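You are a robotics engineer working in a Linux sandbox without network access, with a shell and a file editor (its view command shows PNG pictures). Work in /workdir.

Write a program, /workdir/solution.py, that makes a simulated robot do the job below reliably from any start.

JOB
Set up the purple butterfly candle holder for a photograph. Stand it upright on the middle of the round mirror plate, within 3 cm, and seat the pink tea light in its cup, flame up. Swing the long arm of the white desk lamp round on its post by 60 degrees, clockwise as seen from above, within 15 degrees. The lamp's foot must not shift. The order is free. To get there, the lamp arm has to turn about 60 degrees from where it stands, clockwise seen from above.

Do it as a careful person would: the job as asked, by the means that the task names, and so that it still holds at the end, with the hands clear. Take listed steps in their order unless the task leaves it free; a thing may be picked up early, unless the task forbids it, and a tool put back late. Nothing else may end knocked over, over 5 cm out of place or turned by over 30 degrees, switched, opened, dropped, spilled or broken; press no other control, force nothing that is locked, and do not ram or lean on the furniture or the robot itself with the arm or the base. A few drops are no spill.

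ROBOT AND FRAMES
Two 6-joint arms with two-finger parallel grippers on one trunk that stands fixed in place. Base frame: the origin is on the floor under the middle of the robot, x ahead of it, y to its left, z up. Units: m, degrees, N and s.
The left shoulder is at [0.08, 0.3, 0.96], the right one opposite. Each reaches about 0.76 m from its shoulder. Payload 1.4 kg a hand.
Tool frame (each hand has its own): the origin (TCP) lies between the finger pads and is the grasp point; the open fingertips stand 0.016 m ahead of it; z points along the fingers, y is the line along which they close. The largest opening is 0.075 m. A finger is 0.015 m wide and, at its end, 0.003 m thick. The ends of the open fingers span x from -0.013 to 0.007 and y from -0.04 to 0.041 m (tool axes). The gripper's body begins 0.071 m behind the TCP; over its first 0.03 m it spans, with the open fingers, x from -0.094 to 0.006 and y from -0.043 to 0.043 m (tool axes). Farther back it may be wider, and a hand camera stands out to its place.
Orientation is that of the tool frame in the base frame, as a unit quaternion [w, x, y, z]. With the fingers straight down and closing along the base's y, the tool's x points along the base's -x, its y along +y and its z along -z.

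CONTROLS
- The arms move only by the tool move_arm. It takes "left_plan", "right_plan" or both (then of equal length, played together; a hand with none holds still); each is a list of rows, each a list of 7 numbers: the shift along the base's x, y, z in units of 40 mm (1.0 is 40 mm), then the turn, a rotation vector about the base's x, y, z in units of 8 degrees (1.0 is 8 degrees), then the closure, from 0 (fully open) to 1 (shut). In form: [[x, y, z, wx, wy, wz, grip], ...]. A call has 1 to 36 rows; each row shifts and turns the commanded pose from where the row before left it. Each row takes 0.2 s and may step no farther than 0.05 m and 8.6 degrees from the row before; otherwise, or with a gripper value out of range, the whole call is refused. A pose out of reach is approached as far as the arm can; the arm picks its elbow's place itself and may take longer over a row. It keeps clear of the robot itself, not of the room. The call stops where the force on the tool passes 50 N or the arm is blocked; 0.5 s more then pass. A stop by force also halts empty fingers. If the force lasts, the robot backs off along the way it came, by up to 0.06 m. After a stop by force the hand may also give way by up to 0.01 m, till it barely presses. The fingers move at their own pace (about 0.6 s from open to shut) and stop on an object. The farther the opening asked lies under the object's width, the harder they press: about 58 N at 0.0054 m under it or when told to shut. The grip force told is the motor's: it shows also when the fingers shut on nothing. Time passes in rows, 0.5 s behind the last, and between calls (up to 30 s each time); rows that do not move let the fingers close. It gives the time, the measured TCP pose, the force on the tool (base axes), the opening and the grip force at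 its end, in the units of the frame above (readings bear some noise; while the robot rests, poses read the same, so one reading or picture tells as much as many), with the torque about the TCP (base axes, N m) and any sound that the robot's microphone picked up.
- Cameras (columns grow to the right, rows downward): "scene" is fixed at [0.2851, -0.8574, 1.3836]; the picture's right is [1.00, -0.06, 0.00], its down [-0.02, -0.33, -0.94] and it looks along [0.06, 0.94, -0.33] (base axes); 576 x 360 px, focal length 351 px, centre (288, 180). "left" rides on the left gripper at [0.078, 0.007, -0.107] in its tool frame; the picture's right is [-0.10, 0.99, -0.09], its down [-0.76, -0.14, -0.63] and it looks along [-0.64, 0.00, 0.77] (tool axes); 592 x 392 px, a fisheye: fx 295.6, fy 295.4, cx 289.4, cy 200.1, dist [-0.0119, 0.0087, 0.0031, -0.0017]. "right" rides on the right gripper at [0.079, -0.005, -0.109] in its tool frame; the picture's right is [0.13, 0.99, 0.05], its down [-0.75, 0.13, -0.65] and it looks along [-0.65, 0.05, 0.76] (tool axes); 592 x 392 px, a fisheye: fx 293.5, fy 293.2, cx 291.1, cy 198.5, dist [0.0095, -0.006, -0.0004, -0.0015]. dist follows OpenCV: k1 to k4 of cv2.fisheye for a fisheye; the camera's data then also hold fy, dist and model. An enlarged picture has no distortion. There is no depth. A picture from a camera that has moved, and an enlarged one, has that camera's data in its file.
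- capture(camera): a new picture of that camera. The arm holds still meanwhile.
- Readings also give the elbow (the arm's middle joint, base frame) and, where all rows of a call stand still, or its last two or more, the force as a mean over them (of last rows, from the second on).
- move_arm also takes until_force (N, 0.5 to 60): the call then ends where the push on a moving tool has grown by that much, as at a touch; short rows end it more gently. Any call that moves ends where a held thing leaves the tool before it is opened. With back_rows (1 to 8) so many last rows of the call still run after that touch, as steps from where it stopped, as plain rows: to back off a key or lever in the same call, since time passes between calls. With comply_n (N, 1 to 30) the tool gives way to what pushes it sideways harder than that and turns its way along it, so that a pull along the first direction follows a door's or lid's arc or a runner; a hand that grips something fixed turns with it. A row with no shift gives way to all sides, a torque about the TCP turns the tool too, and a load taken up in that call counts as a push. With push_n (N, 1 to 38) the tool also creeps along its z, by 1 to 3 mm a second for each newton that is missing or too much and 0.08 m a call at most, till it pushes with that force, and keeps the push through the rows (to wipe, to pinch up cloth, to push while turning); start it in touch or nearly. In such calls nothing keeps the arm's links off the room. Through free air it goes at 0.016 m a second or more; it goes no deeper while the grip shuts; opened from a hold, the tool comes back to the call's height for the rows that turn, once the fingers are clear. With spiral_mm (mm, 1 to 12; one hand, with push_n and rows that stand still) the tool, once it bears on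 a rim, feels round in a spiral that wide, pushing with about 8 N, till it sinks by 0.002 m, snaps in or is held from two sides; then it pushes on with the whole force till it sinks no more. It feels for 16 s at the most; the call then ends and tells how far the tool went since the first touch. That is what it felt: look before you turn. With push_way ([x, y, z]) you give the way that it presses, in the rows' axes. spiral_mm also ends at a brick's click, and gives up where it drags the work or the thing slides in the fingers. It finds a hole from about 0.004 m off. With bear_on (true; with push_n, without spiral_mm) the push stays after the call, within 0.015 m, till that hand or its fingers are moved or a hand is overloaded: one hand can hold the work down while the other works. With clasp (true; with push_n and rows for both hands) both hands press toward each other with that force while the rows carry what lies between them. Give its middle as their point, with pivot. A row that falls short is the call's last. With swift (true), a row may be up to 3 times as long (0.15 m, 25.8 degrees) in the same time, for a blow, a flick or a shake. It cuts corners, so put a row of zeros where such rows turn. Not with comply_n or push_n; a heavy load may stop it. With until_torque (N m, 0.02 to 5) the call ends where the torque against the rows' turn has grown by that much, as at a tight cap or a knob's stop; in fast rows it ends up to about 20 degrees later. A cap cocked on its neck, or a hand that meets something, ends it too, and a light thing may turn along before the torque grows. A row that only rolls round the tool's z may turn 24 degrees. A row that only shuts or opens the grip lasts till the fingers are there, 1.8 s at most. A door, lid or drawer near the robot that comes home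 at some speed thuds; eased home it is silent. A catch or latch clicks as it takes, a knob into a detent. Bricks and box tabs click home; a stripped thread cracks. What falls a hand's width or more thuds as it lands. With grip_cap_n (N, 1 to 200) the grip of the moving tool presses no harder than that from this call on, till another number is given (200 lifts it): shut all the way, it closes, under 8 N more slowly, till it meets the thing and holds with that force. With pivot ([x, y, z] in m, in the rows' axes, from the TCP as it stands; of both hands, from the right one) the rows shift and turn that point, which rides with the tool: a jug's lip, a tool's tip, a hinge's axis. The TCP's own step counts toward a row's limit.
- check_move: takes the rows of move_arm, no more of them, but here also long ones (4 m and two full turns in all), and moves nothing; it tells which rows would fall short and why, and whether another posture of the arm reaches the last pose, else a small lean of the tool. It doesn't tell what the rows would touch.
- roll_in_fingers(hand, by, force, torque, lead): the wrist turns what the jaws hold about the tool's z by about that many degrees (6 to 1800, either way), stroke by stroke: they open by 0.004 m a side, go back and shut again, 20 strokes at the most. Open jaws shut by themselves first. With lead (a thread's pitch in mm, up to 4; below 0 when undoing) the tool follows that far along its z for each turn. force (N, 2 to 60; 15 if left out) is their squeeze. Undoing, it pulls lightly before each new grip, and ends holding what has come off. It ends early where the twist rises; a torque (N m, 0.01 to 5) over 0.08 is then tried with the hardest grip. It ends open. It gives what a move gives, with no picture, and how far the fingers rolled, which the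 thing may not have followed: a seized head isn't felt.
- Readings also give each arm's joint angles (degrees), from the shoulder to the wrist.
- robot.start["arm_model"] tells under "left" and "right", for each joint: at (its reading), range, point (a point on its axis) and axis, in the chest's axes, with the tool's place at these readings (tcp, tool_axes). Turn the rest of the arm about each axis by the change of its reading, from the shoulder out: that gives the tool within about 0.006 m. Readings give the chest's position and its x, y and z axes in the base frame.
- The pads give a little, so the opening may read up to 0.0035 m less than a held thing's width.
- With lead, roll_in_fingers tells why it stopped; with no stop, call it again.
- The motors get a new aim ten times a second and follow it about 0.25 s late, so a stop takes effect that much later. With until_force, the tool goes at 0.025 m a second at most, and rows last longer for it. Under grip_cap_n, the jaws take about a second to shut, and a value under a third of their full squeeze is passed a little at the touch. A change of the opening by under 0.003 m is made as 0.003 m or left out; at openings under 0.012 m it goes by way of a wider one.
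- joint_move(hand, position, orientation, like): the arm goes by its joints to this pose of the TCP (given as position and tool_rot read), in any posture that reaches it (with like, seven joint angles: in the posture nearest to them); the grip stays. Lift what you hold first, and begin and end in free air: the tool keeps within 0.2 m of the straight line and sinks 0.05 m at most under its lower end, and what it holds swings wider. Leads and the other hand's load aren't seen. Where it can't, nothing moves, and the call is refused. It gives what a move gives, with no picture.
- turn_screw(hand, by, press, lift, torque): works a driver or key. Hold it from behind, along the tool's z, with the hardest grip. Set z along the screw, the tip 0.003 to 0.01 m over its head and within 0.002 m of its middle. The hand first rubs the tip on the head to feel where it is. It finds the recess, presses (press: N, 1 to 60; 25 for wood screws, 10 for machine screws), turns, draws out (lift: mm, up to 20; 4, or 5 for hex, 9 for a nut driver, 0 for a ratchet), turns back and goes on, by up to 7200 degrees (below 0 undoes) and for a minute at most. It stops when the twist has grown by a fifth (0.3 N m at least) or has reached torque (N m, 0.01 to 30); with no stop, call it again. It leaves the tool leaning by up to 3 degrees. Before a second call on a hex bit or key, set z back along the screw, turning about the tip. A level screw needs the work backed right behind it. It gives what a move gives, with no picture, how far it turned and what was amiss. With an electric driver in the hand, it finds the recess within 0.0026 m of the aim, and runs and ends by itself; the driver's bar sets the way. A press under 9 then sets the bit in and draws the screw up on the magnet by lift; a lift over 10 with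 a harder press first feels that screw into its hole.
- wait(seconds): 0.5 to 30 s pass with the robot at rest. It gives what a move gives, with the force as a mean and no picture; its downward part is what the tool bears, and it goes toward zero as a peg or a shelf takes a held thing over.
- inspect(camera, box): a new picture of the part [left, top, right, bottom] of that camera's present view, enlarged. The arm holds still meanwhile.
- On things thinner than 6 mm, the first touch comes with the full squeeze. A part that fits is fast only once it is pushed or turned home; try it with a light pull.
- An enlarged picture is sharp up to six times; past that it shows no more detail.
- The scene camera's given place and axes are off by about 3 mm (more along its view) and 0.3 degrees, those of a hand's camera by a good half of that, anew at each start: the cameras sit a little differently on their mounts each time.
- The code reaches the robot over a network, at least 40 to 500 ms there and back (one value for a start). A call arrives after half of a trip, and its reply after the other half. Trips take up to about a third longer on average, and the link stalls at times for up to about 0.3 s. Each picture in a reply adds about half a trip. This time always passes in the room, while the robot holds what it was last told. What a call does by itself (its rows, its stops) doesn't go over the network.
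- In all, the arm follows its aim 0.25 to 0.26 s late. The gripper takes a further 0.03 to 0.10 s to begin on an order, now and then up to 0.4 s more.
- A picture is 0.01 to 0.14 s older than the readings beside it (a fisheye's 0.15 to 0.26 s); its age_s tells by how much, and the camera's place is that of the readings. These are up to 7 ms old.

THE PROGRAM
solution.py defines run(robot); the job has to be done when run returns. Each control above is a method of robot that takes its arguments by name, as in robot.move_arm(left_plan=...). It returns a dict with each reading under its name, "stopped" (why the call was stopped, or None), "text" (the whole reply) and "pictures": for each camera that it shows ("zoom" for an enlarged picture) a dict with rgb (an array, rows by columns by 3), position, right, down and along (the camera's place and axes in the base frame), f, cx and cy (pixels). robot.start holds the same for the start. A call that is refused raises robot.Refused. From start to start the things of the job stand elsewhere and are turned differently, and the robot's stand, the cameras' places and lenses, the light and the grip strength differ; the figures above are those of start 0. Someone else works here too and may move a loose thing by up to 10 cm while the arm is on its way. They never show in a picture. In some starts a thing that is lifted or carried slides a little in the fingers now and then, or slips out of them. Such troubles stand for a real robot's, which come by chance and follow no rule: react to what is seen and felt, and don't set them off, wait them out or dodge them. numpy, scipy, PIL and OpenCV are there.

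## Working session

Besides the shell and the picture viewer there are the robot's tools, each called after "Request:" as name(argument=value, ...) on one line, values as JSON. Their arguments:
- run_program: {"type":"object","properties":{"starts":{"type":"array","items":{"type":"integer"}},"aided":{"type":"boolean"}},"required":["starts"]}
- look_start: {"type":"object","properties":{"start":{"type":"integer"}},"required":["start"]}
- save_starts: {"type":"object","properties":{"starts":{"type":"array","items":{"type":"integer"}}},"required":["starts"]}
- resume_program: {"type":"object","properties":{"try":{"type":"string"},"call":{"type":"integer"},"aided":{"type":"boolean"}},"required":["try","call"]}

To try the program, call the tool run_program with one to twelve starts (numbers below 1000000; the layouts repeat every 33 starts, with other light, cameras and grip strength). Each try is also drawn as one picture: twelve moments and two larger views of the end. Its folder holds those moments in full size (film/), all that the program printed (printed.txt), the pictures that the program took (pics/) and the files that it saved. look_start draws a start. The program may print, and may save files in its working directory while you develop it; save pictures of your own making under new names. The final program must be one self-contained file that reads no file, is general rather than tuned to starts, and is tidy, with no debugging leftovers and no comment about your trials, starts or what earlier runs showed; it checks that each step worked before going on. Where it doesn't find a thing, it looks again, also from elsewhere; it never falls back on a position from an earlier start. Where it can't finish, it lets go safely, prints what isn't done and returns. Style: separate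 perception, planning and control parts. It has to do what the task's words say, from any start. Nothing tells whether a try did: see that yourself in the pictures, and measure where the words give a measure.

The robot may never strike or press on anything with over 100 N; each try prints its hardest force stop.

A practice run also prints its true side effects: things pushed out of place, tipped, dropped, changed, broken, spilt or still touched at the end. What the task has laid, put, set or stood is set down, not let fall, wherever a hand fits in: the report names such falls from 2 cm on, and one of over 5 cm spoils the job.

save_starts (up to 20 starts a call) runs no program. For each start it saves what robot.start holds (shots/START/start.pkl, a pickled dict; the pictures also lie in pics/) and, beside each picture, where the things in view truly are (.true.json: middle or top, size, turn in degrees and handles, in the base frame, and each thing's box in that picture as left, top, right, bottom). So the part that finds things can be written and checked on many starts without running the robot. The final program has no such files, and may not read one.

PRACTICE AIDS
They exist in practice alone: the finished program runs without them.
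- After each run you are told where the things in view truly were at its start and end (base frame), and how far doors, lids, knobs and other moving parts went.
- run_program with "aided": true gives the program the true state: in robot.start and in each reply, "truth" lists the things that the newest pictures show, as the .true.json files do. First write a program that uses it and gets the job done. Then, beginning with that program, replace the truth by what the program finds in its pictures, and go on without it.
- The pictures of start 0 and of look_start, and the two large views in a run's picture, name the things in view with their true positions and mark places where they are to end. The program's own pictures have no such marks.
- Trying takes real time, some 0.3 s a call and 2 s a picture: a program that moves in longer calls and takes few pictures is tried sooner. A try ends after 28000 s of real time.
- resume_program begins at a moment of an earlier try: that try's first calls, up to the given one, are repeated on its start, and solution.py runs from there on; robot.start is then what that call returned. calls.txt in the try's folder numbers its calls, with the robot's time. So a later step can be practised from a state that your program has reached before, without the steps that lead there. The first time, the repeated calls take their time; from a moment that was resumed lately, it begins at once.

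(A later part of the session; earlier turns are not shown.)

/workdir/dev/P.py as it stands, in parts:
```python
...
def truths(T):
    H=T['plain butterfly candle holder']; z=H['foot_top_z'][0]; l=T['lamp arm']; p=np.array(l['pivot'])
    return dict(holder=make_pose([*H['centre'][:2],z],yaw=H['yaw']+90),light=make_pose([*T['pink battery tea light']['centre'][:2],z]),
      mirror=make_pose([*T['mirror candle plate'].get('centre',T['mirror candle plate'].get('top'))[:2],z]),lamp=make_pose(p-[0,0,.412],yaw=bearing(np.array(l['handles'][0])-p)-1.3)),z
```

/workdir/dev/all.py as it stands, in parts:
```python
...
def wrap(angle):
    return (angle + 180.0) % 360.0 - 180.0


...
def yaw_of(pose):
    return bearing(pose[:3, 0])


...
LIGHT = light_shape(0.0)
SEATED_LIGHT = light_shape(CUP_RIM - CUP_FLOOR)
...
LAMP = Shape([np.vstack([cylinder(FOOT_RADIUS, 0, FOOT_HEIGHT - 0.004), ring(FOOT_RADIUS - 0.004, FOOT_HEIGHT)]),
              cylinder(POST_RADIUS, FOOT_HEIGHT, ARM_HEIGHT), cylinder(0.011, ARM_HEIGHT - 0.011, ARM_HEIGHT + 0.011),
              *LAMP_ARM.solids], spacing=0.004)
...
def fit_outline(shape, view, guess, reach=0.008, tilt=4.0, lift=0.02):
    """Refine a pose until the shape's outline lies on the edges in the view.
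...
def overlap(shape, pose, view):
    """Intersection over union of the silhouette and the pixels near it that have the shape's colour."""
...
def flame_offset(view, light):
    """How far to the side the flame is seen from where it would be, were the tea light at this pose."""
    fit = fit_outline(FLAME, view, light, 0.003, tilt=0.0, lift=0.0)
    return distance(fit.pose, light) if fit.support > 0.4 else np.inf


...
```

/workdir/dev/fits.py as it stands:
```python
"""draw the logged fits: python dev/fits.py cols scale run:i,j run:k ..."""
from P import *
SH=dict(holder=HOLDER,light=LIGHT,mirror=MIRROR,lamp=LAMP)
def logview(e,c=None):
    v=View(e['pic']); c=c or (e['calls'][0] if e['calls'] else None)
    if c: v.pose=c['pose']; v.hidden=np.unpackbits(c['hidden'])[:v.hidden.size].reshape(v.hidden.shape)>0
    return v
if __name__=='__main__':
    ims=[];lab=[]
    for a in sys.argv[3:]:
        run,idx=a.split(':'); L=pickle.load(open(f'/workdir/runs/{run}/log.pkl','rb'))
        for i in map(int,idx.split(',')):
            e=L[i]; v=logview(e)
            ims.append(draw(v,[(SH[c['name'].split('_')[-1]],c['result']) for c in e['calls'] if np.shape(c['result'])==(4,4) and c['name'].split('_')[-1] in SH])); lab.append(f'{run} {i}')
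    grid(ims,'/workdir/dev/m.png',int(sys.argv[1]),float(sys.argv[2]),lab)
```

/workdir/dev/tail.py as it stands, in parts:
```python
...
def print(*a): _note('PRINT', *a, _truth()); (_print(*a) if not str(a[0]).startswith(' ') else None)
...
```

View /workdir/dev/m.png

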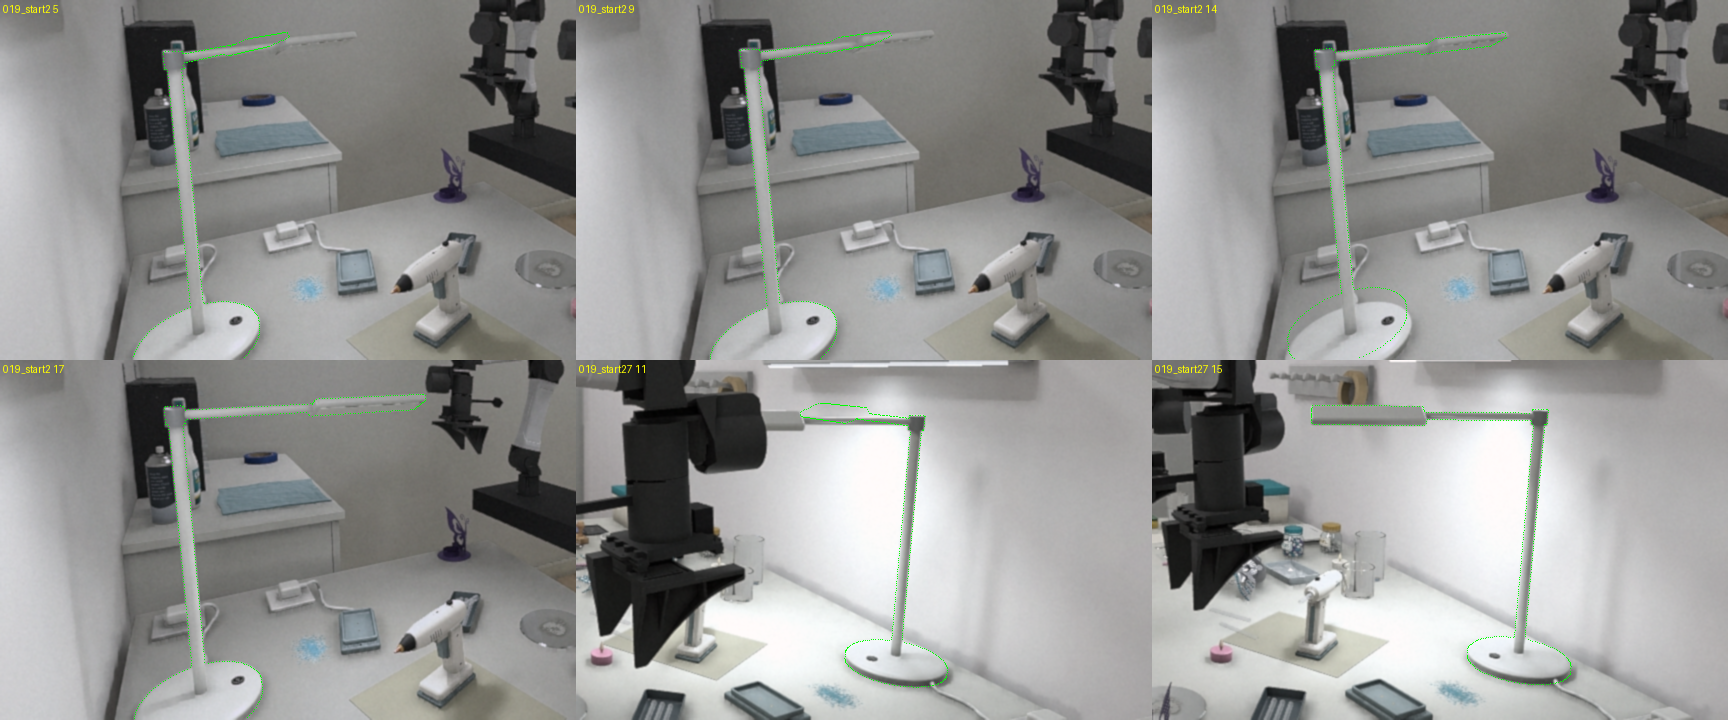

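```bash
cd /workdir && cat src/30_perception.py
```

```text
# ======================================================================================
# Perception
# ======================================================================================

FISHEYE_CIRCLE = 1.07  # in focal lengths; the picture is black beyond it


def white_of(rgb):
    """A picture's colour cast, taken from the brighter of its pale pixels: the desk and the walls."""
    pixels = rgb.reshape(-1, 3)[::7].astype(float)
    level, peak = pixels.mean(axis=1), pixels.max(axis=1)
    pale = (np.ptp(pixels, axis=1) < 0.22 * peak) & (peak < 245) & (level > 10)
    if not pale.any():
        return np.ones(3)
    bright = pale & (level >= np.median(level[pale]))
    return np.median(pixels[bright] / level[bright, None], axis=0)


def sample(image, pixels):
    pixels = np.asarray(pixels, np.float32)
    return cv2.remap(image, pixels[..., 0], pixels[..., 1], cv2.INTER_CUBIC, borderMode=cv2.BORDER_REPLICATE)


class View:
    """A white-balanced picture with its camera. `hidden` marks pixels that the robot itself covers."""

    def __init__(self, picture):
        axes = np.array([picture["right"], picture["down"], picture["along"]], float).T
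        self.pose = make_pose(picture["position"], Rotation.from_matrix(axes).as_matrix())
        self.focal = np.array([picture["f"], picture.get("fy", picture["f"])], float)
        self.centre = np.array([picture["cx"], picture["cy"]], float) - 0.5
        self.dist = np.array(picture["dist"]) if picture.get("model") == "fisheye" else None
        rgb = np.asarray(picture["rgb"])
        self.linear = cv2.GaussianBlur((rgb / white_of(rgb)).astype(np.float32) ** 2, (0, 0), 0.8)
        self.colour = np.sqrt(self.linear)
        self.size = np.array(rgb.shape[1::-1])
        off_centre = np.hypot(*(np.indices(rgb.shape[:2]) - self.centre[::-1, None, None]))
        self.hidden = (off_centre > FISHEYE_CIRCLE * self.focal[0]) & (self.dist is not None)
        self._tints = {}

    @property
    def position(self):
        return self.pose[:3, 3]

    def _distort(self, angle):
        return angle * np.polyval(np.r_[self.dist[::-1], 1.0], angle ** 2)

    def project(self, points):
        local = (np.asarray(points, float) - self.position) @ self.pose[:3, :3]
        across, depth = local[..., :2], local[..., 2:]
        if self.dist is None:
            return self.centre + self.focal * across / np.maximum(depth, 0.005)
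        angle = np.arctan2(np.linalg.norm(across, axis=-1, keepdims=True), depth)
        return self.centre + self.focal * unit(across) * self._distort(np.minimum(angle, 1.6))

    def rays(self, pixels):
        across = (np.asarray(pixels, float) - self.centre) / self.focal
        radius = np.linalg.norm(across, axis=-1, keepdims=True)
        if self.dist is None:
            angle = np.arctan(radius)
        else:
            angles = np.linspace(0, 1.6, 400)
            angle = np.interp(radius, self._distort(angles), angles)
        return np.concatenate([unit(across) * np.sin(angle), np.cos(angle)], axis=-1) @ self.pose[:3, :3].T

    def on_level(self, pixels, z):
        """Where the rays of these pixels meet the level plane at height z."""
        rays = self.rays(pixels)
        return self.position + rays * (z - self.position[2]) / np.minimum(rays[..., 2:], -1e-3)

    def pixels_per_metre(self, point):
        steps = self.project(point + 0.001 * np.vstack([np.zeros(3), self.pose[:3, :2].T]))
        return max(1000 * np.linalg.norm(steps[1:] - steps[0], axis=1).mean(), 1.0)

    def lookup(self, mask, pixels):
        u, v = np.moveaxis(np.clip(np.round(pixels), 0, self.size - 1).astype(int), -1, 0)
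        return mask[v, u]

    def shows(self, pixels):
        inside = ((pixels >= 1) & (pixels <= self.size - 2)).all(axis=-1)
        return inside & ~self.lookup(self.hidden, pixels)

    def tint(self, hue):
        """How clearly each pixel has this hue, from 0 to 1."""
        if hue not in self._tints:
            h, s, v = cv2.split(cv2.cvtColor(self.colour, cv2.COLOR_RGB2HSV))
            strength = np.clip(s * v / (v + 12) / 0.17, 0, 1)
            self._tints[hue] = strength * np.clip((34 - np.abs(wrap(h - hue))) / 12, 0, 1)
        return self._tints[hue]

    def hide(self, shape, pose, margin):
        grow = max(1, int(margin * self.pixels_per_metre(pose[:3, 3])))
        self.hidden |= cv2.distanceTransform(1 - silhouette(shape, pose, self), cv2.DIST_L2, 3) <= min(grow, 40)


def outlines(shape, pose, view):
    """For each part of the shape, its closed outlines as the view sees it, in the shape's frame."""
    parts = []
    for solid in shape.solids:
        hull = cv2.convexHull(view.project(place(pose, solid)).astype(np.float32), returnPoints=False)
        parts.append([solid[hull.ravel()]])
    return [[resample(loop, shape.spacing) for loop in loops] for loops in parts + list(shape.sheets)]


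def silhouette(shape, pose, view, shrink=1, parts=None):
    mask = np.zeros(view.size[::-1] // shrink, np.uint8)
    for loops in parts or outlines(shape, pose, view):
        pixels = [np.clip((view.project(place(pose, loop)) + 0.5) / shrink - 0.5, -1e4, 1e4) for loop in loops]
        cv2.fillPoly(mask, [np.round(16 * p).astype(np.int32) for p in pixels], 1, shift=4)
    return mask


def contour(shape, pose, view):
    """The visible points of the silhouette's border: in the shape's frame, in pixels, and outward normals."""
    parts = outlines(shape, pose, view)
    mask = silhouette(shape, pose, view, parts=parts).astype(int)
    loops = [loop for part in parts for loop in part]
    lines = [view.project(place(pose, loop)) for loop in loops]
    along = np.vstack([np.roll(line, -1, axis=0) - np.roll(line, 1, axis=0) for line in lines])
    points, pixels, normals = np.vstack(loops), np.vstack(lines), unit(along[:, ::-1] * [1, -1])
    outward = view.lookup(mask, pixels - 2 * normals) - view.lookup(mask, pixels + 2 * normals)
    keep = (outward != 0) & view.shows(pixels)
    return points[keep], pixels[keep], (normals * outward[:, None])[keep]


def find_edges(view, pixels, normals, reach, hue):
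    """Along each normal, the best edge within reach: its offset in pixels and whether there is one."""
    if len(pixels) == 0:
        return np.zeros(0), np.zeros(0, bool)
    step = 0.5 if reach < 12 else 1.0
    span = int(3 / step)
    count = int(reach / step) + span
    offsets = np.arange(-count, count + 1) * step
    line = pixels[:, None] + offsets[:, None] * normals[:, None]
    beside = normals[:, None, ::-1] * [1, -1]
    profiles = [sample(view.linear, line + k * beside) for k in (-1.5, 0, 1.5)]
    slope = np.linalg.norm(np.gradient(np.mean(profiles, axis=0), step, axis=1), axis=2)
    askew = np.linalg.norm(profiles[2] - profiles[0], axis=2) / 3
    peak = (slope >= np.roll(slope, 1, axis=1)) & (slope > np.roll(slope, -1, axis=1)) & (slope > 2.5 * askew)
    faint = 16 * np.sqrt(np.abs(profiles[1]).mean(axis=2) + 100)
    score = slope / (slope + faint) * peak * view.shows(line) * (np.abs(offsets) <= reach)
    if hue is not None:
        total = np.cumsum(sample(view.tint(hue), line), axis=1)
        score *= (2 * total - np.roll(total, span, axis=1) - np.roll(total, -span, axis=1)) / span
    rows = np.arange(len(pixels))
    best = np.clip(np.argmax(score * (1 - 0.5 * np.abs(offsets) / reach), axis=1), 1, len(offsets) - 2)
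    before, top, after = (slope[rows, best + k] for k in (-1, 0, 1))
    fraction = np.clip(0.5 * (after - before) / np.maximum(2 * top - before - after, 1e-6), -1, 1)
    return offsets[best] + step * fraction, score[rows, best] > 0.2


@dataclass
class Fit:
    pose: np.ndarray
    support: float  # the share of the visible outline that lies on an edge
    length: float   # of the outline that does


def fit_outline(shape, view, guess, reach=0.008, tilt=4.0, lift=0.02):
    """Refine a pose until the shape's outline lies on the edges in the view.

    `reach` is how far off the outline may be at first; `tilt` and `lift` are how uncertain
    the guess is about being level and about its height.
    """
    doubt = np.array([0.05, 0.05, lift, tilt, tilt, 20.0 * shape.turns])
    change = np.zeros(6)
    scale = view.pixels_per_metre(place(guess, shape.solids[-1].mean(axis=0)))

    def pose_at(x):
        return moved(guess, (x * doubt)[:3], guess[:3, :3] @ (x * doubt)[3:])

    def match(limit):
        pose, matches, visible = pose_at(change), [], 0
        for part in (shape, *shape.details):
            points, pixels, normals = contour(part, pose, view)
            offset, found = find_edges(view, pixels, normals, np.clip(limit * scale, 2.0, 60.0), part.hue)
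            matches.append(np.c_[points, pixels + offset[:, None] * normals, normals / max(0.5, limit * scale / 4)][found])
            visible += len(points)
        return np.hsplit(np.vstack(matches), [3, 5]), visible

    def misfit(x, matches):
        points, edges, normals = matches
        return ((view.project(place(pose_at(x), points)) - edges) * normals).sum(axis=1)

    limit = reach
    for _ in range(9):
        matches, visible = match(limit)
        for _ in range(3):
            error = misfit(change, matches)
            slopes = np.stack([misfit(change + 1e-3 * e, matches) - error for e in np.eye(6)], axis=1) / 1e-3
            weighted = slopes.T * 0.25 / (1 + error ** 2)
            change = change - np.linalg.solve(weighted @ slopes + np.eye(6), weighted @ error + change)
        limit = max(0.65 * limit, 0.001)
    matches, visible = match(0.0015)
    agreeing = int((np.abs(misfit(change, matches)) < 2.5).sum())
    return Fit(pose_at(change), agreeing / max(visible, 1), agreeing * shape.spacing)


def overlap(shape, pose, view):
    """Intersection over union of the silhouette and the pixels near it that have the shape's colour."""
    mask = silhouette(shape, pose, view)
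    near = cv2.distanceTransform(1 - mask, cv2.DIST_L2, 3) < 0.012 * view.pixels_per_metre(pose[:3, 3])
    seen = (view.tint(shape.hue) > 0.45) & near & ~view.hidden
    mask = (mask > 0) & ~view.hidden
    return (mask & seen).sum() / max((mask | seen).sum(), 1)


def coloured_patches(view, hue, z, areas):
    """Patches of a hue whose area, were they at height z, lies within `areas`: (place, mask), largest first."""
    mask = ((view.tint(hue) > 0.6) & ~view.hidden).astype(np.uint8)
    mask = cv2.morphologyEx(mask, cv2.MORPH_OPEN, np.ones((2, 2), np.uint8))
    count, labels, stats, _ = cv2.connectedComponentsWithStats(cv2.dilate(mask, np.ones((7, 7), np.uint8)))
    patches = []
    for label in 1 + np.argsort(-stats[1:, cv2.CC_STAT_AREA])[:8]:
        patch = (labels == label) & (mask > 0)
        spot = view.on_level(np.argwhere(patch).mean(axis=0)[::-1], z)
        if within_reach(spot) and areas[0] < patch.sum() / view.pixels_per_metre(spot) ** 2 < areas[1]:
            patches.append((spot, patch))
    return patches


def within_reach(spot):
    return 0.08 < spot[0] < 0.75 and abs(spot[1]) < 0.7


def slide_onto(shape, pose, view, patch):
    """Shift a pose over the desk until its silhouette covers the patch best. Gives the score and the pose."""
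    shrink = int(np.clip(view.pixels_per_metre(pose[:3, 3]) * 0.003, 1, 12))
    size = tuple(int(n) for n in view.size // shrink)
    gain = cv2.resize(np.where(patch, 1.0, -0.6 * ~view.hidden).astype(np.float32), size, interpolation=cv2.INTER_AREA)
    score, pad = -np.inf, 14
    for _ in range(3):
        mask = silhouette(shape, pose, view, shrink)
        left, top, width, height = cv2.boundingRect(mask)
        if width == 0:
            break
        window = np.pad(gain, pad)[top:top + height + 2 * pad, left:left + width + 2 * pad]
        scores = cv2.matchTemplate(window, mask[top:top + height, left:left + width].astype(np.float32), cv2.TM_CCORR)
        _, score, _, best = cv2.minMaxLoc(scores)
        middle = place(pose, [0, 0, 0.03])
        shifted = view.on_level(view.project(middle) + shrink * (np.array(best) - pad), middle[2])
        pose = moved(pose, np.clip(shifted - middle, -0.08, 0.08))
    return score * shrink ** 2 / patch.sum(), pose
```

```bash
cd /workdir && for s in 7 27 29; do grep -n "seat \[" -B3 runs/019_start$s/trace.txt | cut -c1-200; done; ls runs | tr '\n' ' '; du -sh runs
```

```text
227-  193      find_mirror 50 0.8s [347.5 -10.8 762.5] yaw -0.0 tilt 0.7 sup 0.94 len 0.34
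228-  193 #121 pic 51 {'camera': 'left', 'box': [269, 90, 363, 187]} seat_light>review>close_view>enlarge
229-  193      track_light 51 0.1s [337.   -6.8 788.7] yaw 58.8 tilt 2.2 sup 0.66 len 0.15
230:  193 PRINT    seat [-5.6 -8.6 18.2] 2.241496183027525 TRUE [  1.    0.  -14.6] tilt 0
296-  238      find_mirror 75 0.6s [278.2   7.4 753.1] yaw 0.0 tilt 1.9 sup 0.94 len 0.33
297-  238 #173 pic 76 {'camera': 'left', 'box': [233, 87, 326, 183]} seat_light>review>close_view>enlarge
298-  238      track_light 76 0.1s [276.5   7.7 771.2] yaw -2.9 tilt 5.6 sup 0.63 len 0.15
299:  238 PRINT    seat [-6.   1.3  9.9] 5.562006443909015 TRUE [ -1.    0.  -13.6] tilt 0
222-  209      find_mirror 48 0.6s [367.   64.8 765.8] yaw -0.0 tilt 1.0 sup 0.97 len 0.37
223-  209 #121 pic 49 {'camera': 'left', 'box': [251, 98, 341, 190]} seat_light>review>close_view>enlarge
224-  209      track_light 49 0.2s [370.5  76.5 762.3] yaw 102.5 tilt 2.0 sup 0.65 len 0.15
225:  209 PRINT    seat [  3.1   4.2 -10.7] 1.9892422409280965 TRUE [  1.    0.  -13.6] tilt 0
003_start3 004_start34 005_start5 006_start24 006_start57 007_start1 007_start11 007_start13 007_start18 007_start2 007_start3 007_start4 007_start8 009_start5 010_start5 010_start8 011_start5 012_start5 013_start5 014_start0 014_start1 014_start4 014_start6 015_start6 016_start10 016_start12 016_start3 016_start7 016_start9 017_start0 017_start6 017_start9 018_start0 018_start1 018_start2 018_start3 018_start4 018_start5 018_start7 018_start8 019_start1 019_start15 019_start2 019_start21 019_start27 019_start29 019_start3 019_start30 019_start32 019_start7 2.7G	runs
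```

```bash
cd /workdir/dev && sed -i 's/SH\[c\[.name.\].split(._.)\[-1\]\],c/(SEATED_LIGHT if "review" in e["tag"] and "light" in c["name"] else SH[c["name"].split("_")[-1]]),c/' fits.py && grep -n "track_light" ../runs/019_start15/trace.txt | tail -1 && python fits.py 3 1 019_start7:51 019_start27:76 019_start29:49 019_start7:24 019_start27:26 019_start29:24
```

```text
223:  198      track_light 49 0.1s [315.9 -38.6 768.3] yaw 15.3 tilt 1.1 sup 0.70 len 0.16
```

View /workdir/dev/m.png

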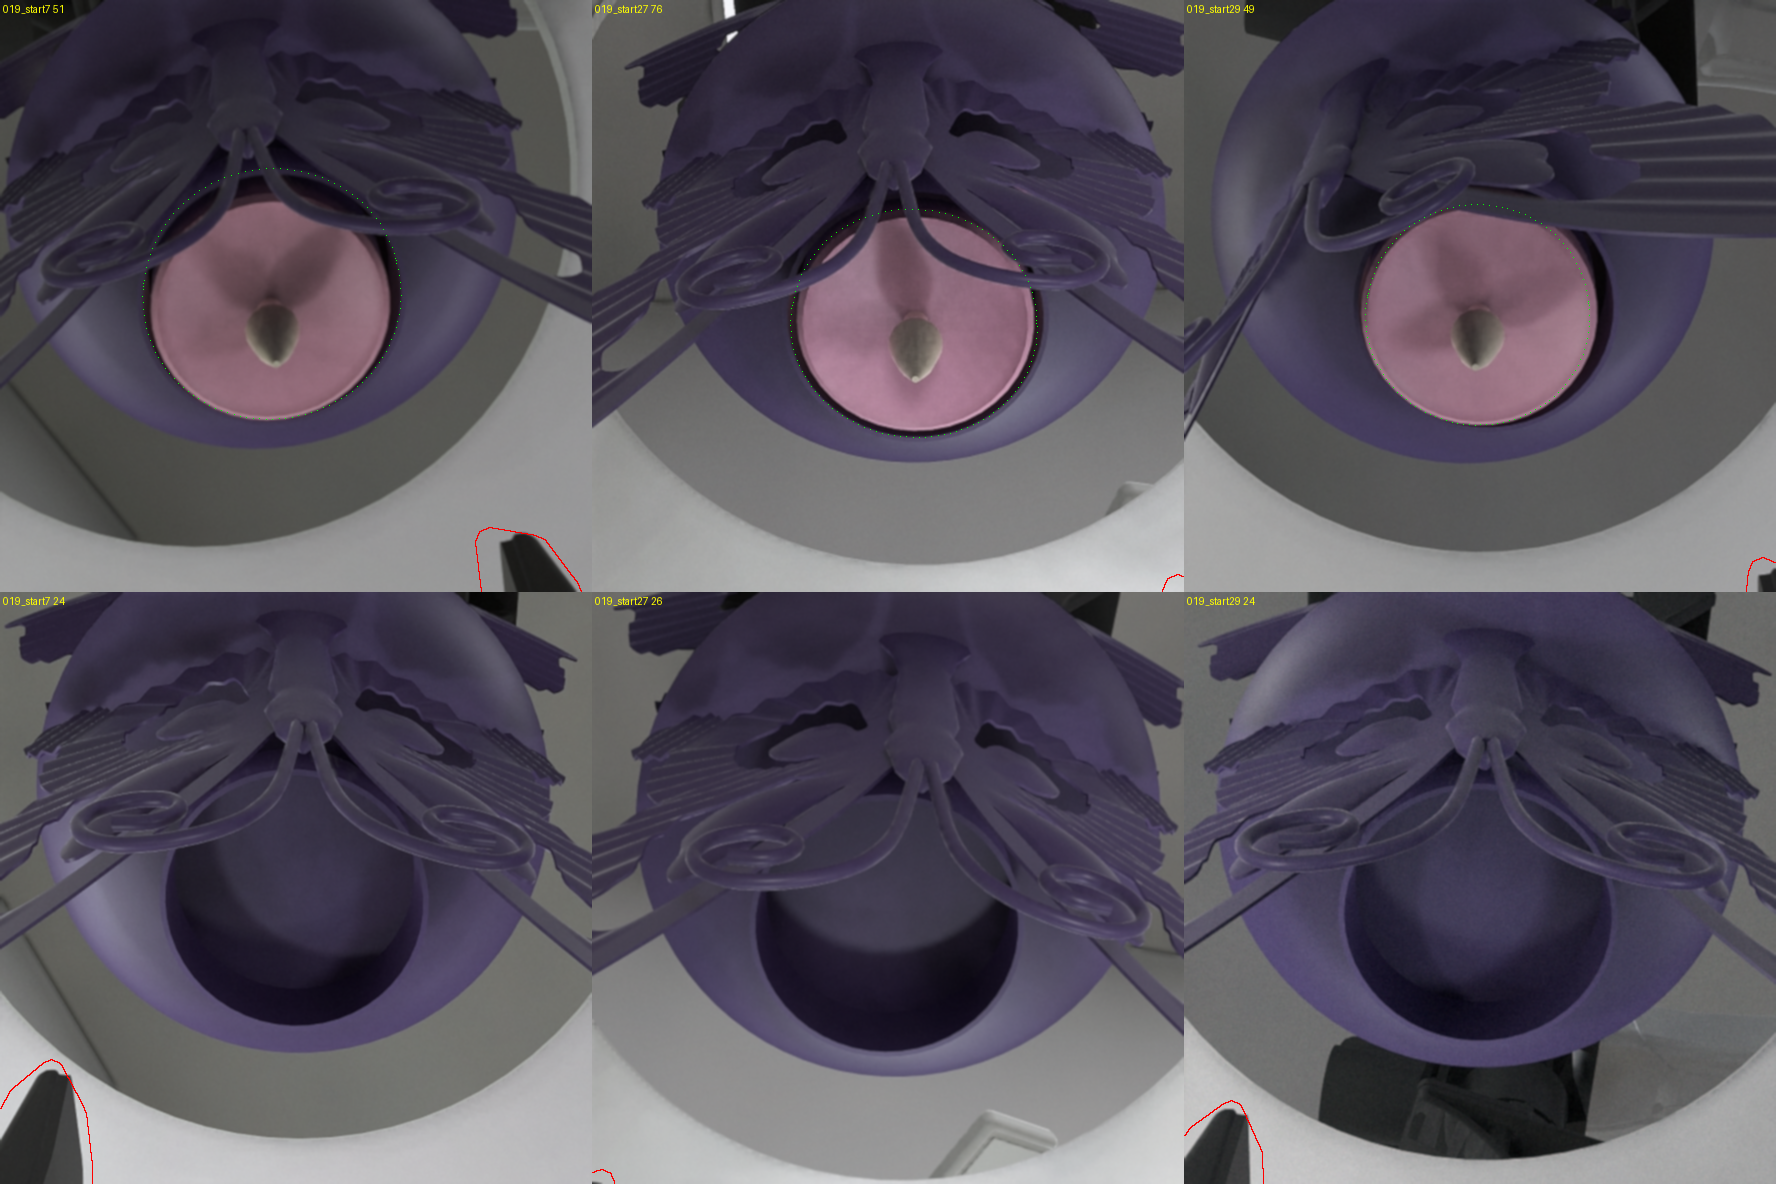

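```bash
cd /workdir/dev && cat > harvest.py <<'E'
import glob,pickle,os,sys
os.makedirs('/workdir/dev/h',exist_ok=True)
for d in sorted(glob.glob('/workdir/runs/0*')):
    n=d.split('/')[-1]
    if n<'009' or os.path.exists(f'h/{n}.pkl') or not os.path.exists(d+'/log.pkl'): continue
    L=pickle.load(open(d+'/log.pkl','rb'))
    if not L or 'calls' not in L[0]: continue
    keep={i:e for i,e in enumerate(L) if any('lamp' in c['name'] for c in e['calls']) or ('review' in e['tag'] and 'locate' not in e['tag'])}
    pickle.dump(keep,open(f'h/{n}.pkl','wb'))
E
python harvest.py; cat > t31.py <<'E'
from fits import *
for f in sorted(glob.glob('h/*.pkl')):
    for i,e in pickle.load(open(f,'rb')).items():
        if 'review' in e['tag'] and e['calls'] and e['calls'][0]['name']=='track_light':
            v=logview(e); seat=e['calls'][0]['args'][0][0]; T=e['truth']; l=T['pink battery tea light']
            o=overlap(SEATED_LIGHT,seat,v)
            if o>0.02: print(f,i,'ov %.2f ovL %.2f flame %.1f'%(o,overlap(LIGHT,seat,v),1000*flame_offset(v,seat)),(1000*(np.array(l['centre'])-T['plain holder cup']['top'])).round(),l.get('tilt'))
E
python t31.py; cat > t32.py <<'E'
from fits import *
for f in sorted(glob.glob('h/*.pkl')):
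    for i,e in pickle.load(open(f,'rb')).items():
        for c in e['calls']:
            if c['name']=='measure_lamp':
                v=logview(e); true=truths(e['truth'])[0]['lamp']; r=c['result']
                t=fit_outline(LAMP,v,true,tilt=0.1,lift=0.002)
                d=lambda p:'%s %6.1f'%((1000*(p-true)[:3,3]).round(),wrap(yaw_of(p)-yaw_of(true)))
                print(f[2:-4],i,'rough',d(c['args'][0]),'got',d(r) if r is not None else None,'fromtrue',d(t.pose),'%.2f %.2f'%(t.support,t.length))
E
python t32.py
```

```text
h/017_start6.pkl 57 ov 0.84 ovL 0.75 flame 1.4 [ 0.  1. 19.] 0
h/017_start9.pkl 46 ov 0.85 ovL 0.76 flame 0.7 [ 0. -1. 19.] 0
h/018_start0.pkl 68 ov 0.87 ovL 0.78 flame 0.7 [ 1.  0. 19.] 0
h/018_start1.pkl 96 ov 0.86 ovL 0.77 flame 0.3 [ 0.  0. 19.] 0
h/018_start1.pkl 107 ov 0.82 ovL 0.72 flame 0.5 [ 0. -1. 19.] 0
h/018_start2.pkl 114 ov 0.84 ovL 0.76 flame 0.6 [ 1.  0. 19.] 0
h/018_start2.pkl 125 ov 0.80 ovL 0.70 flame 0.3 [ 1. -1. 19.] 0
h/018_start4.pkl 47 ov 0.85 ovL 0.77 flame 1.0 [ 0. -1. 19.] 0
h/018_start5.pkl 40 ov 0.85 ovL 0.75 flame 0.7 [ 1. -1. 19.] 0
h/018_start7.pkl 139 ov 0.82 ovL 0.74 flame 1.0 [-1.  1. 18.] 0
h/018_start7.pkl 152 ov 0.85 ovL 0.76 flame 0.4 [-1.  0. 18.] 0
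h/018_start8.pkl 47 ov 0.86 ovL 0.77 flame 0.5 [ 0.  0. 18.] 0
h/019_start1.pkl 47 ov 0.79 ovL 0.71 flame 1.7 [-1.  1. 19.] 0
h/019_start1.pkl 58 ov 0.82 ovL 0.72 flame 1.0 [ 0.  1. 19.] 0
h/019_start15.pkl 49 ov 0.81 ovL 0.72 flame 1.0 [ 1. -1. 19.] 0
h/019_start2.pkl 61 ov 0.83 ovL 0.74 flame 0.8 [ 1.  0. 19.] 0
h/019_start21.pkl 49 ov 0.85 ovL 0.77 flame 0.7 [ 0.  0. 18.] 0
h/019_start27.pkl 76 ov 0.81 ovL 0.74 flame 1.7 [-1.  0. 19.] 0
h/019_start29.pkl 49 ov 0.87 ovL 0.78 flame 0.8 [ 1.  0. 19.] 0
h/019_start3.pkl 42 ov 0.90 ovL 0.81 flame 0.4 [-1.  1. 19.] 0
h/019_start30.pkl 80 ov 0.86 ovL 0.79 flame 0.9 [-1.  0. 18.] 0
h/019_start32.pkl 41 ov 0.85 ovL 0.79 flame 1.5 [-1.  0. 18.] 0
h/019_start7.pkl 51 ov 0.83 ovL 0.77 flame 1.5 [ 1.  0. 18.] 0
009_start5 5 rough [ 4. 13. -3.]    1.2 got [ 0.  9. -7.]    0.9 fromtrue [-1.  8. -6.]    1.2 0.91 1.76
014_start0 5 rough [30. 41. -4.]    0.7 got [18. 20.  1.]    0.1 fromtrue [ 5. -2.  5.]   -0.0 0.67 1.35
014_start0 37 rough [25. 34. -0.]    1.1 got [14. 12.  6.]   -1.0 fromtrue [13. 12. -5.]  -11.6 0.53 1.08
014_start0 56 rough [25. 34. -0.]    1.1 got [14. 12.  6.]   -1.0 fromtrue [11.  9. -3.]    4.9 0.49 0.99
014_start1 5 rough [ 20. -38.  -3.]    9.7 got [ 2. -9.  5.]    1.1 fromtrue [ 2. -8. -3.]    1.2 0.57 1.17
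014_start1 22 rough [  9. -21.   2.]    1.5 got [ 2. -8.  6.]   -0.4 fromtrue [-5.  4.  4.]   -3.5 0.63 1.28
014_start1 42 rough [  9. -21.   2.]    1.5 got [ 2. -8.  6.]   -0.4 fromtrue [-5.  4.  4.]   -3.7 0.63 1.26
014_start1 49 rough [  9. -21.   2.]    1.5 got [ 2. -8.  6.]   -0.4 fromtrue [-5.  4.  4.]   -3.8 0.65 1.32
014_start4 5 rough [18.  9. -3.]    1.8 got [ 6. -2.  0.]    0.6 fromtrue [ 5. -4.  2.]    0.7 0.92 1.84
014_start4 25 rough [6. 1. 2.]    1.1 got [ 7. -1. -0.]    0.2 fromtrue [ 8. -0. -1.]    0.8 0.86 1.75
014_start4 48 rough [12.  7.  3.]    7.1 got [ 6. -1.  0.]    0.4 fromtrue [ 7. -0. -1.]    0.8 0.86 1.75
014_start6 5 rough [10. -4. -4.]    3.5 got [ 3.  7. -2.]    0.5 fromtrue [-1.  2. -2.]    3.9 0.49 0.99
014_start6 35 rough [ 8. 10.  1.]    1.6 got [ 4.  7. -2.]    2.3 fromtrue [ 3.  7. -2.]    2.2 0.80 1.61
014_start6 52 rough [ 8. 10.  0.]    4.6 got [ 4.  7. -2.]    2.3 fromtrue [ 3.  7. -2.]    2.2 0.81 1.63
016_start10 5 rough [ 20. -40.  -4.]    1.0 got [  6. -15.   2.]    2.5 fromtrue [-8.  9.  4.]    4.0 0.71 1.46
016_start12 5 rough [ 14. -12.  -1.]    6.2 got [ 7. -4.  3.]    1.2 fromtrue [ 14. -12.  -4.]   -2.6 0.70 1.41
016_start3 5 rough [-6. 18.  2.]    1.0 got [ 1. -1.  3.]   -0.0 fromtrue [0. 1. 3.]    0.8 0.94 1.90
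016_start7 5 rough [ 1. -3.  4.]    0.3 got [ 0. -2.  2.]    1.3 fromtrue [-1. -1.  2.]   -0.2 0.84 1.72
016_start9 5 rough [14. 21. -4.]    1.4 got [ 2.  5. -1.]    0.9 fromtrue [ 1.  4. -0.]    1.1 0.93 1.80
017_start0 5 rough [30. 41. -4.]    0.7 got [16. 16.  3.]    0.5 fromtrue [ 5. -2.  5.]   -0.1 0.67 1.34
017_start0 8 rough [30. 41. -4.]   -3.9 got [13. 13.  5.]   -0.1 fromtrue [ 1. -7.  9.]    1.2 0.73 1.49
017_start0 11 rough [30. 41. -4.]   -3.2 got [12. 10.  7.]    1.1 fromtrue [ 2. -7.  9.]   -0.3 0.71 1.45
017_start0 21 rough [24. 35. -1.]   -0.2 got [11.  9.  7.]    1.2 fromtrue [ 2. -6.  9.]   -0.7 0.71 1.44
017_start0 34 rough [24. 35. -1.]   -0.2 got [11.  9.  7.]    1.2 fromtrue [ 1. -7.  9.]   -0.4 0.69 1.42
017_start0 44 rough [24. 35. -1.]   -0.2 got [11.  9.  7.]    1.3 fromtrue [ 3. -4.  7.]   -2.6 0.66 1.33
017_start0 54 rough [24. 35. -1.]   -0.2 got [12.  9.  7.]    1.2 fromtrue [ 4. -3.  6.]   -3.4 0.61 1.24
017_start0 64 rough [24. 35. -1.]   -0.2 got [11.  9.  7.]    1.2 fromtrue [ 2. -7.  9.]   -0.6 0.72 1.46
017_start0 74 rough [24. 35. -1.]   -0.2 got [11.  9.  7.]    1.3 fromtrue [ 4. -3.  6.]   -3.5 0.61 1.25
017_start0 84 rough [24. 35. -1.]   -0.2 got [11.  9.  7.]    1.2 fromtrue [ 9.  5. -0.]   -8.0 0.52 1.04
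017_start6 5 rough [ 16. -10.  -5.]    6.5 got [ 4.  6. -2.]    1.2 fromtrue [ 0.  2. -2.]    3.9 0.49 1.01
017_start6 8 rough [10. -5. -5.]    2.1 got [ 3.  6. -2.]    2.3 fromtrue [ 3.  6. -2.]    2.1 0.85 1.74
017_start6 11 rough [10. -5. -5.]    3.2 got [ 3.  6. -2.]    1.7 fromtrue [ 3.  6. -2.]    1.7 0.81 1.63
017_start6 23 rough [10.  1. -5.]    3.2 got [ 3.  6. -2.]    1.7 fromtrue [ 3.  6. -2.]    1.6 0.82 1.65
017_start9 5 rough [14. 21. -3.]    1.4 got [ 1.  4. -0.]    1.1 fromtrue [ 1.  4. -0.]    1.1 0.92 1.79
017_start9 8 rough [14. 21. -3.]    0.2 got [ 3.  7. -2.]    0.2 fromtrue [ 3.  6. -2.]    0.3 0.93 1.88
017_start9 11 rough [14. 21. -3.]   -6.2 got [ 4.  8. -3.]   -1.1 fromtrue [ 2.  5. -1.]    0.8 0.88 1.80
018_start0 5 rough [30. 41. -4.]    0.7 got [16. 16.  3.]    0.5 fromtrue [ 5. -2.  5.]   -0.1 0.66 1.32
018_start0 8 rough [30. 41. -4.]   -3.9 got [13. 13.  5.]   -0.2 fromtrue [ 1. -7.  9.]    1.1 0.72 1.47
018_start0 11 rough [30. 41. -4.]   -3.5 got [11.  9.  7.]    1.2 fromtrue [ 2. -7.  8.]   -0.7 0.72 1.46
018_start1 5 rough [ 20. -44.  -4.]    0.7 got [ 2. -9.  6.]    1.3 fromtrue [ 2. -9. -4.]    2.2 0.58 1.18
018_start1 8 rough [ 20. -38.  -4.]    8.8 got [  2. -10.   5.]    2.2 fromtrue [-2. -2.  1.]   -3.6 0.62 1.26
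018_start1 11 rough [ 14. -32.  -4.]    4.0 got [  3. -10.   5.]    1.5 fromtrue [-5.  4.  4.]   -4.2 0.62 1.25
018_start1 29 rough [ 14. -26.   1.]    1.0 got [  3. -10.   5.]    1.4 fromtrue [-6.  5.  4.]   -4.2 0.64 1.29
018_start1 38 rough [  8. -20.   2.]    1.0 got [  3. -10.   5.]    1.4 fromtrue [-6.  4.  4.]   -4.2 0.64 1.29
018_start2 5 rough [ -6. -24.   1.]   16.6 got [-6. -7.  5.]    4.1 fromtrue [ -7. -17.  -1.]    2.3 0.66 1.20
018_start2 8 rough [ -6. -24.   1.]   27.5 got [-6. -5.  6.]    0.6 fromtrue [ -7. -20.  -3.]    1.5 0.70 1.29
018_start2 11 rough [ -6. -24.   1.]   21.3 got [-6. -4.  6.]   -0.2 fromtrue [ -7. -15.  -0.]  -11.7 0.70 1.28
018_start2 26 rough [ -6. -24.  -0.]   21.3 got [-6. -6.  5.]    3.4 fromtrue [ -7. -16.  -1.]   -5.7 0.63 1.16
018_start3 5 rough [-6. 18.  3.]    1.0 got [0. 0. 3.]    0.9 fromtrue [0. 1. 3.]    0.8 0.94 1.90
018_start3 8 rough [-6. 18.  3.]    6.9 got [1. 0. 3.]    1.6 fromtrue [0. 0. 3.]    1.6 0.86 1.76
018_start3 25 rough [-12.  24.  -1.]    3.9 got [0. 0. 3.]    1.4 fromtrue [0. 0. 3.]    1.4 0.87 1.77
018_start3 32 rough [-12.  24.  -2.]    3.9 got [0. 1. 3.]    1.5 fromtrue [0. 0. 3.]    1.5 0.84 1.72
018_start3 39 rough [-12.  30.  -3.]    3.9 got [0. 0. 3.]    1.5 fromtrue [1. 0. 3.]    1.5 0.85 1.73
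018_start4 5 rough [18.  9. -3.]    1.8 got [ 7. -1. -0.]    0.8 fromtrue [ 5. -4.  2.]    0.7 0.92 1.84
018_start4 8 rough [18.  9. -3.]    0.3 got [ 8.  1. -1.]   -0.2 fromtrue [ 8.  0. -1.]   -0.1 0.94 1.91
018_start4 11 rough [18. 15. -3.]    0.1 got [ 8.  0. -1.]    0.5 fromtrue [ 8. -0. -1.]    0.6 0.89 1.80
018_start4 29 rough [12.  3.  2.]    3.1 got [ 7. -1. -0.]    0.8 fromtrue [ 7. -1. -1.]    0.7 0.88 1.80
018_start5 5 rough [ 4. 13. -2.]    1.2 got [-1.  9. -6.]    1.2 fromtrue [-1.  8. -6.]    1.2 0.92 1.77
018_start5 8 rough [ 4. 13. -2.]    2.6 got [ 0. 11. -8.]    0.7 fromtrue [ 0. 10. -7.]    0.7 0.90 1.82
018_start5 11 rough [ 4. 13. -2.]    0.3 got [ 0. 10. -7.]    0.2 fromtrue [ 0. 10. -7.]    0.3 0.86 1.76
018_start7 5 rough [ 1. -3.  5.]   -2.7 got [-1. -1.  2.]   -0.3 fromtrue [-1. -1.  2.]   -0.1 0.87 1.78
018_start7 8 rough [1. 3. 5.]    1.6 got [-2.  0.  3.]   -2.3 fromtrue [ 0. -2.  2.]    1.8 0.81 1.65
018_start7 11 rough [ 1. -3.  5.]   -4.9 got [-1. -0.  2.]   -1.0 fromtrue [-0. -1.  2.]   -0.9 0.85 1.70
018_start7 28 rough [ 13. -15.  -2.]   -1.9 got [-0. -1.  2.]   -0.9 fromtrue [-0. -1.  2.]   -0.8 0.84 1.65
018_start7 119 rough [ 7. -9.  0.]   -1.9 got [ 1. -2.  1.]    1.6 fromtrue [-0. -1.  2.]   -0.8 0.82 1.63
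018_start8 5 rough [  6. -15.  -1.]   -0.5 got [ 1. -3. -5.]    0.6 fromtrue [ 1. -2. -5.]    0.6 0.86 1.76
018_start8 8 rough [ 0. -3. -1.]   -1.5 got [ 1. -3. -5.]    1.9 fromtrue [ 1. -3. -5.]    1.9 0.82 1.67
018_start8 11 rough [ 0. -3. -1.]    0.5 got [ 2. -4. -5.]    1.8 fromtrue [ 1. -4. -5.]    1.7 0.85 1.73
019_start1 5 rough [ 20. -44.  -3.]    0.7 got [ 2. -9.  6.]    1.1 fromtrue [ 2. -9. -4.]    2.4 0.57 1.18
019_start1 8 rough [ 20. -38.  -3.]    8.6 got [  3. -10.   5.]    2.3 fromtrue [-2. -2.  1.]   -2.6 0.62 1.25
019_start1 11 rough [ 14. -32.  -3.]    1.4 got [  3. -10.   5.]    1.5 fromtrue [-5.  3.  4.]   -4.2 0.64 1.29
019_start15 5 rough [  5. -19.  -1.]    0.8 got [-2. -8. -1.]    0.6 fromtrue [-2. -8. -0.]    0.6 0.86 1.74
019_start15 8 rough [  5. -13.  -1.]   -0.3 got [-1. -9. -1.]    1.8 fromtrue [-1. -8. -1.]    1.8 0.86 1.75
019_start15 11 rough [ -1. -13.  -1.]   -1.7 got [  0. -10.  -2.]    1.6 fromtrue [-1. -8. -1.]   -0.3 0.86 1.77
019_start2 5 rough [ -6. -24.  -0.]   19.6 got [ -7. -12.   2.]   25.9 fromtrue [ -7. -16.  -1.]    2.3 0.66 1.21
019_start2 9 rough [ -6. -24.  -1.]   19.6 got [ -7. -10.   3.]   17.2 fromtrue [ -7. -16.  -1.]    1.5 0.63 1.15
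019_start2 14 rough [ -6. -30.  -1.]   19.6 got [-10. -57.   1.]   -1.8 fromtrue [ -7. -16.  -0.]    2.2 0.68 1.25
019_start2 17 rough [ -6. -30.  -1.]   30.0 got [-6. -5.  6.]    0.5 fromtrue [ -7. -20.  -3.]    1.4 0.72 1.32
019_start2 30 rough [ -6. -24.   0.]   27.0 got [-6. -5.  6.]    0.3 fromtrue [ -7. -19.  -3.]    1.4 0.70 1.29
019_start21 5 rough [ 20. -19.  -2.]   -1.1 got [ 8. -9.  0.]    0.8 fromtrue [ 8. -9.  0.]    0.8 0.87 1.78
019_start21 8 rough [ 20. -19.  -2.]    3.6 got [ 8. -9.  0.]    2.2 fromtrue [ 8. -9.  0.]    2.2 0.86 1.76
019_start21 11 rough [ 20. -19.  -2.]    3.0 got [ 9. -9.  0.]    1.7 fromtrue [ 9. -9.  0.]    1.7 0.81 1.64
019_start27 5 rough [14. 12. -2.]    0.4 got [ 1. -1. -3.]    0.9 fromtrue [ 1. -1. -3.]    0.9 0.91 1.76
019_start27 8 rough [14. 12. -2.]   -1.0 got [ 2.  1. -4.]   -0.1 fromtrue [ 2.  1. -4.]    0.0 0.84 1.72
019_start27 11 rough [14. 12. -2.]  -67.1 got [ 6.  4. -6.]  -73.0 fromtrue [ 3.  2. -5.]   -1.4 0.77 1.58
019_start27 15 rough [ 8.  6. -2.]   -1.1 got [ 4.  2. -5.]   -1.6 fromtrue [ 2.  0. -4.]    0.8 0.90 1.85
019_start27 86 rough [8. 6. 1.]  -88.1 got [-2. -3. -2.]  -86.7 fromtrue [ 4.  3. -5.]   -5.1 0.69 1.41
019_start27 96 rough [8. 6. 1.]  -88.1 got [-2. -3. -2.]  -87.1 fromtrue [ 4.  3. -5.]   -1.0 0.71 1.44
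019_start27 106 rough [8. 6. 1.]  -85.1 got [-2. -3. -1.]   50.0 fromtrue [ 4.  3. -5.]   -5.8 0.69 1.42
019_start29 5 rough [-1.  8. -4.]    0.2 got [-4.  4. -5.]    1.4 fromtrue [-4.  3. -4.]    1.7 0.87 1.76
019_start29 8 rough [-1.  8. -4.]    2.0 got [-3.  3. -5.]    1.5 fromtrue [-3.  3. -5.]    1.5 0.79 1.59
019_start29 11 rough [-1.  8. -4.]    0.4 got [-3.  4. -6.]    1.5 fromtrue [-3. -2. -0.]   -1.0 0.63 1.25
019_start29 59 rough [-1.  8.  1.]    3.4 got [-2. -8. -3.]    0.8 fromtrue [-3. -1. -1.]   -1.3 0.69 1.37
019_start29 69 rough [-1.  8.  0.]    3.4 got [-2. -8. -3.]    0.8 fromtrue [-3. -2. -1.]   -1.1 0.62 1.23
019_start29 79 rough [-1.  2.  0.]    0.4 got [-3.  4. -6.]    1.4 fromtrue [-3. -1. -1.]   -1.5 0.68 1.34
019_start3 5 rough [-6. 18.  1.]   -2.0 got [0. 1. 3.]    0.8 fromtrue [0. 1. 3.]    0.8 0.94 1.90
019_start3 8 rough [-6. 18.  1.]    4.6 got [1. 0. 3.]    1.5 fromtrue [0. 0. 3.]    1.6 0.86 1.78
019_start30 5 rough [-5. 11.  0.]   -3.9 got [-2.  6. -6.]    0.3 fromtrue [ 11. -15.  -4.]  -10.4 0.68 1.40
019_start30 8 rough [-4. 15.  0.]    1.6 got [-2.  7. -5.]    0.6 fromtrue [ 16. -24.  -8.]    5.1 0.75 1.53
019_start30 11 rough [-4. 15.  0.]   -1.0 got [-2.  7. -5.]    0.7 fromtrue [ 15. -23.  -8.]    2.6 0.73 1.47
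019_start30 21 rough [-4.  9. -1.]   -1.0 got [-2.  6. -5.]    1.7 fromtrue [ 15. -23.  -8.]    2.6 0.71 1.44
019_start30 29 rough [-4. 15. -1.]   -1.0 got [-2.  7. -5.]    0.7 fromtrue [ 15. -23.  -8.]    2.6 0.72 1.46
019_start30 39 rough [-4. 15. -1.]   -1.0 got [-2.  6. -5.]    0.8 fromtrue [ 15. -23.  -8.]    2.7 0.72 1.46
019_start30 47 rough [-4. 15. -1.]   -1.0 got [-2.  7. -5.]    0.8 fromtrue [ 15. -23.  -8.]    2.6 0.72 1.46
019_start30 56 rough [-4. 15.  1.]   -7.0 got [-2.  7. -5.]    0.8 fromtrue [ 15. -24.  -8.]    2.6 0.71 1.42
019_start32 5 rough [  8. -10.  -4.]    2.0 got [ 1. -0. -2.]    0.8 fromtrue [ 1.  0. -2.]    0.9 0.84 1.72
019_start32 8 rough [  8. -10.  -4.]    9.6 got [ 0.  1. -2.]    2.1 fromtrue [-0.  1. -1.]    1.8 0.84 1.72
019_start32 11 rough [  8. -10.  -4.]    2.7 got [ 1.  0. -2.]    1.8 fromtrue [ 1.  0. -2.]    1.8 0.81 1.64
019_start7 5 rough [ 19. -21.  -1.]    3.3 got [-1. -1.  2.]   -0.4 fromtrue [-1. -1.  2.]   -0.6 0.87 1.77
019_start7 8 rough [ 13. -15.  -1.]    1.8 got [ 1. -2.  1.]    1.8 fromtrue [ 1. -2.  1.]    1.8 0.84 1.71
019_start7 11 rough [ 13. -15.  -1.]   -2.2 got [ 1. -3.  1.]    0.1 fromtrue [ 1. -2.  2.]    0.1 0.81 1.63
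019_start7 61 rough [ 7. -9.  1.]   -2.2 got [-1. -0.  2.]   -0.8 fromtrue [ 1. -2.  1.]    1.2 0.74 1.49
019_start7 71 rough [ 7. -9.  0.]   -2.2 got [-1. -0.  2.]   -0.9 fromtrue [-0. -1.  2.]   -0.9 0.76 1.53
019_start7 81 rough [ 7. -9.  0.]   -2.2 got [-1.  0.  2.]   -1.1 fromtrue [-0. -1.  2.]   -0.5 0.75 1.51
```

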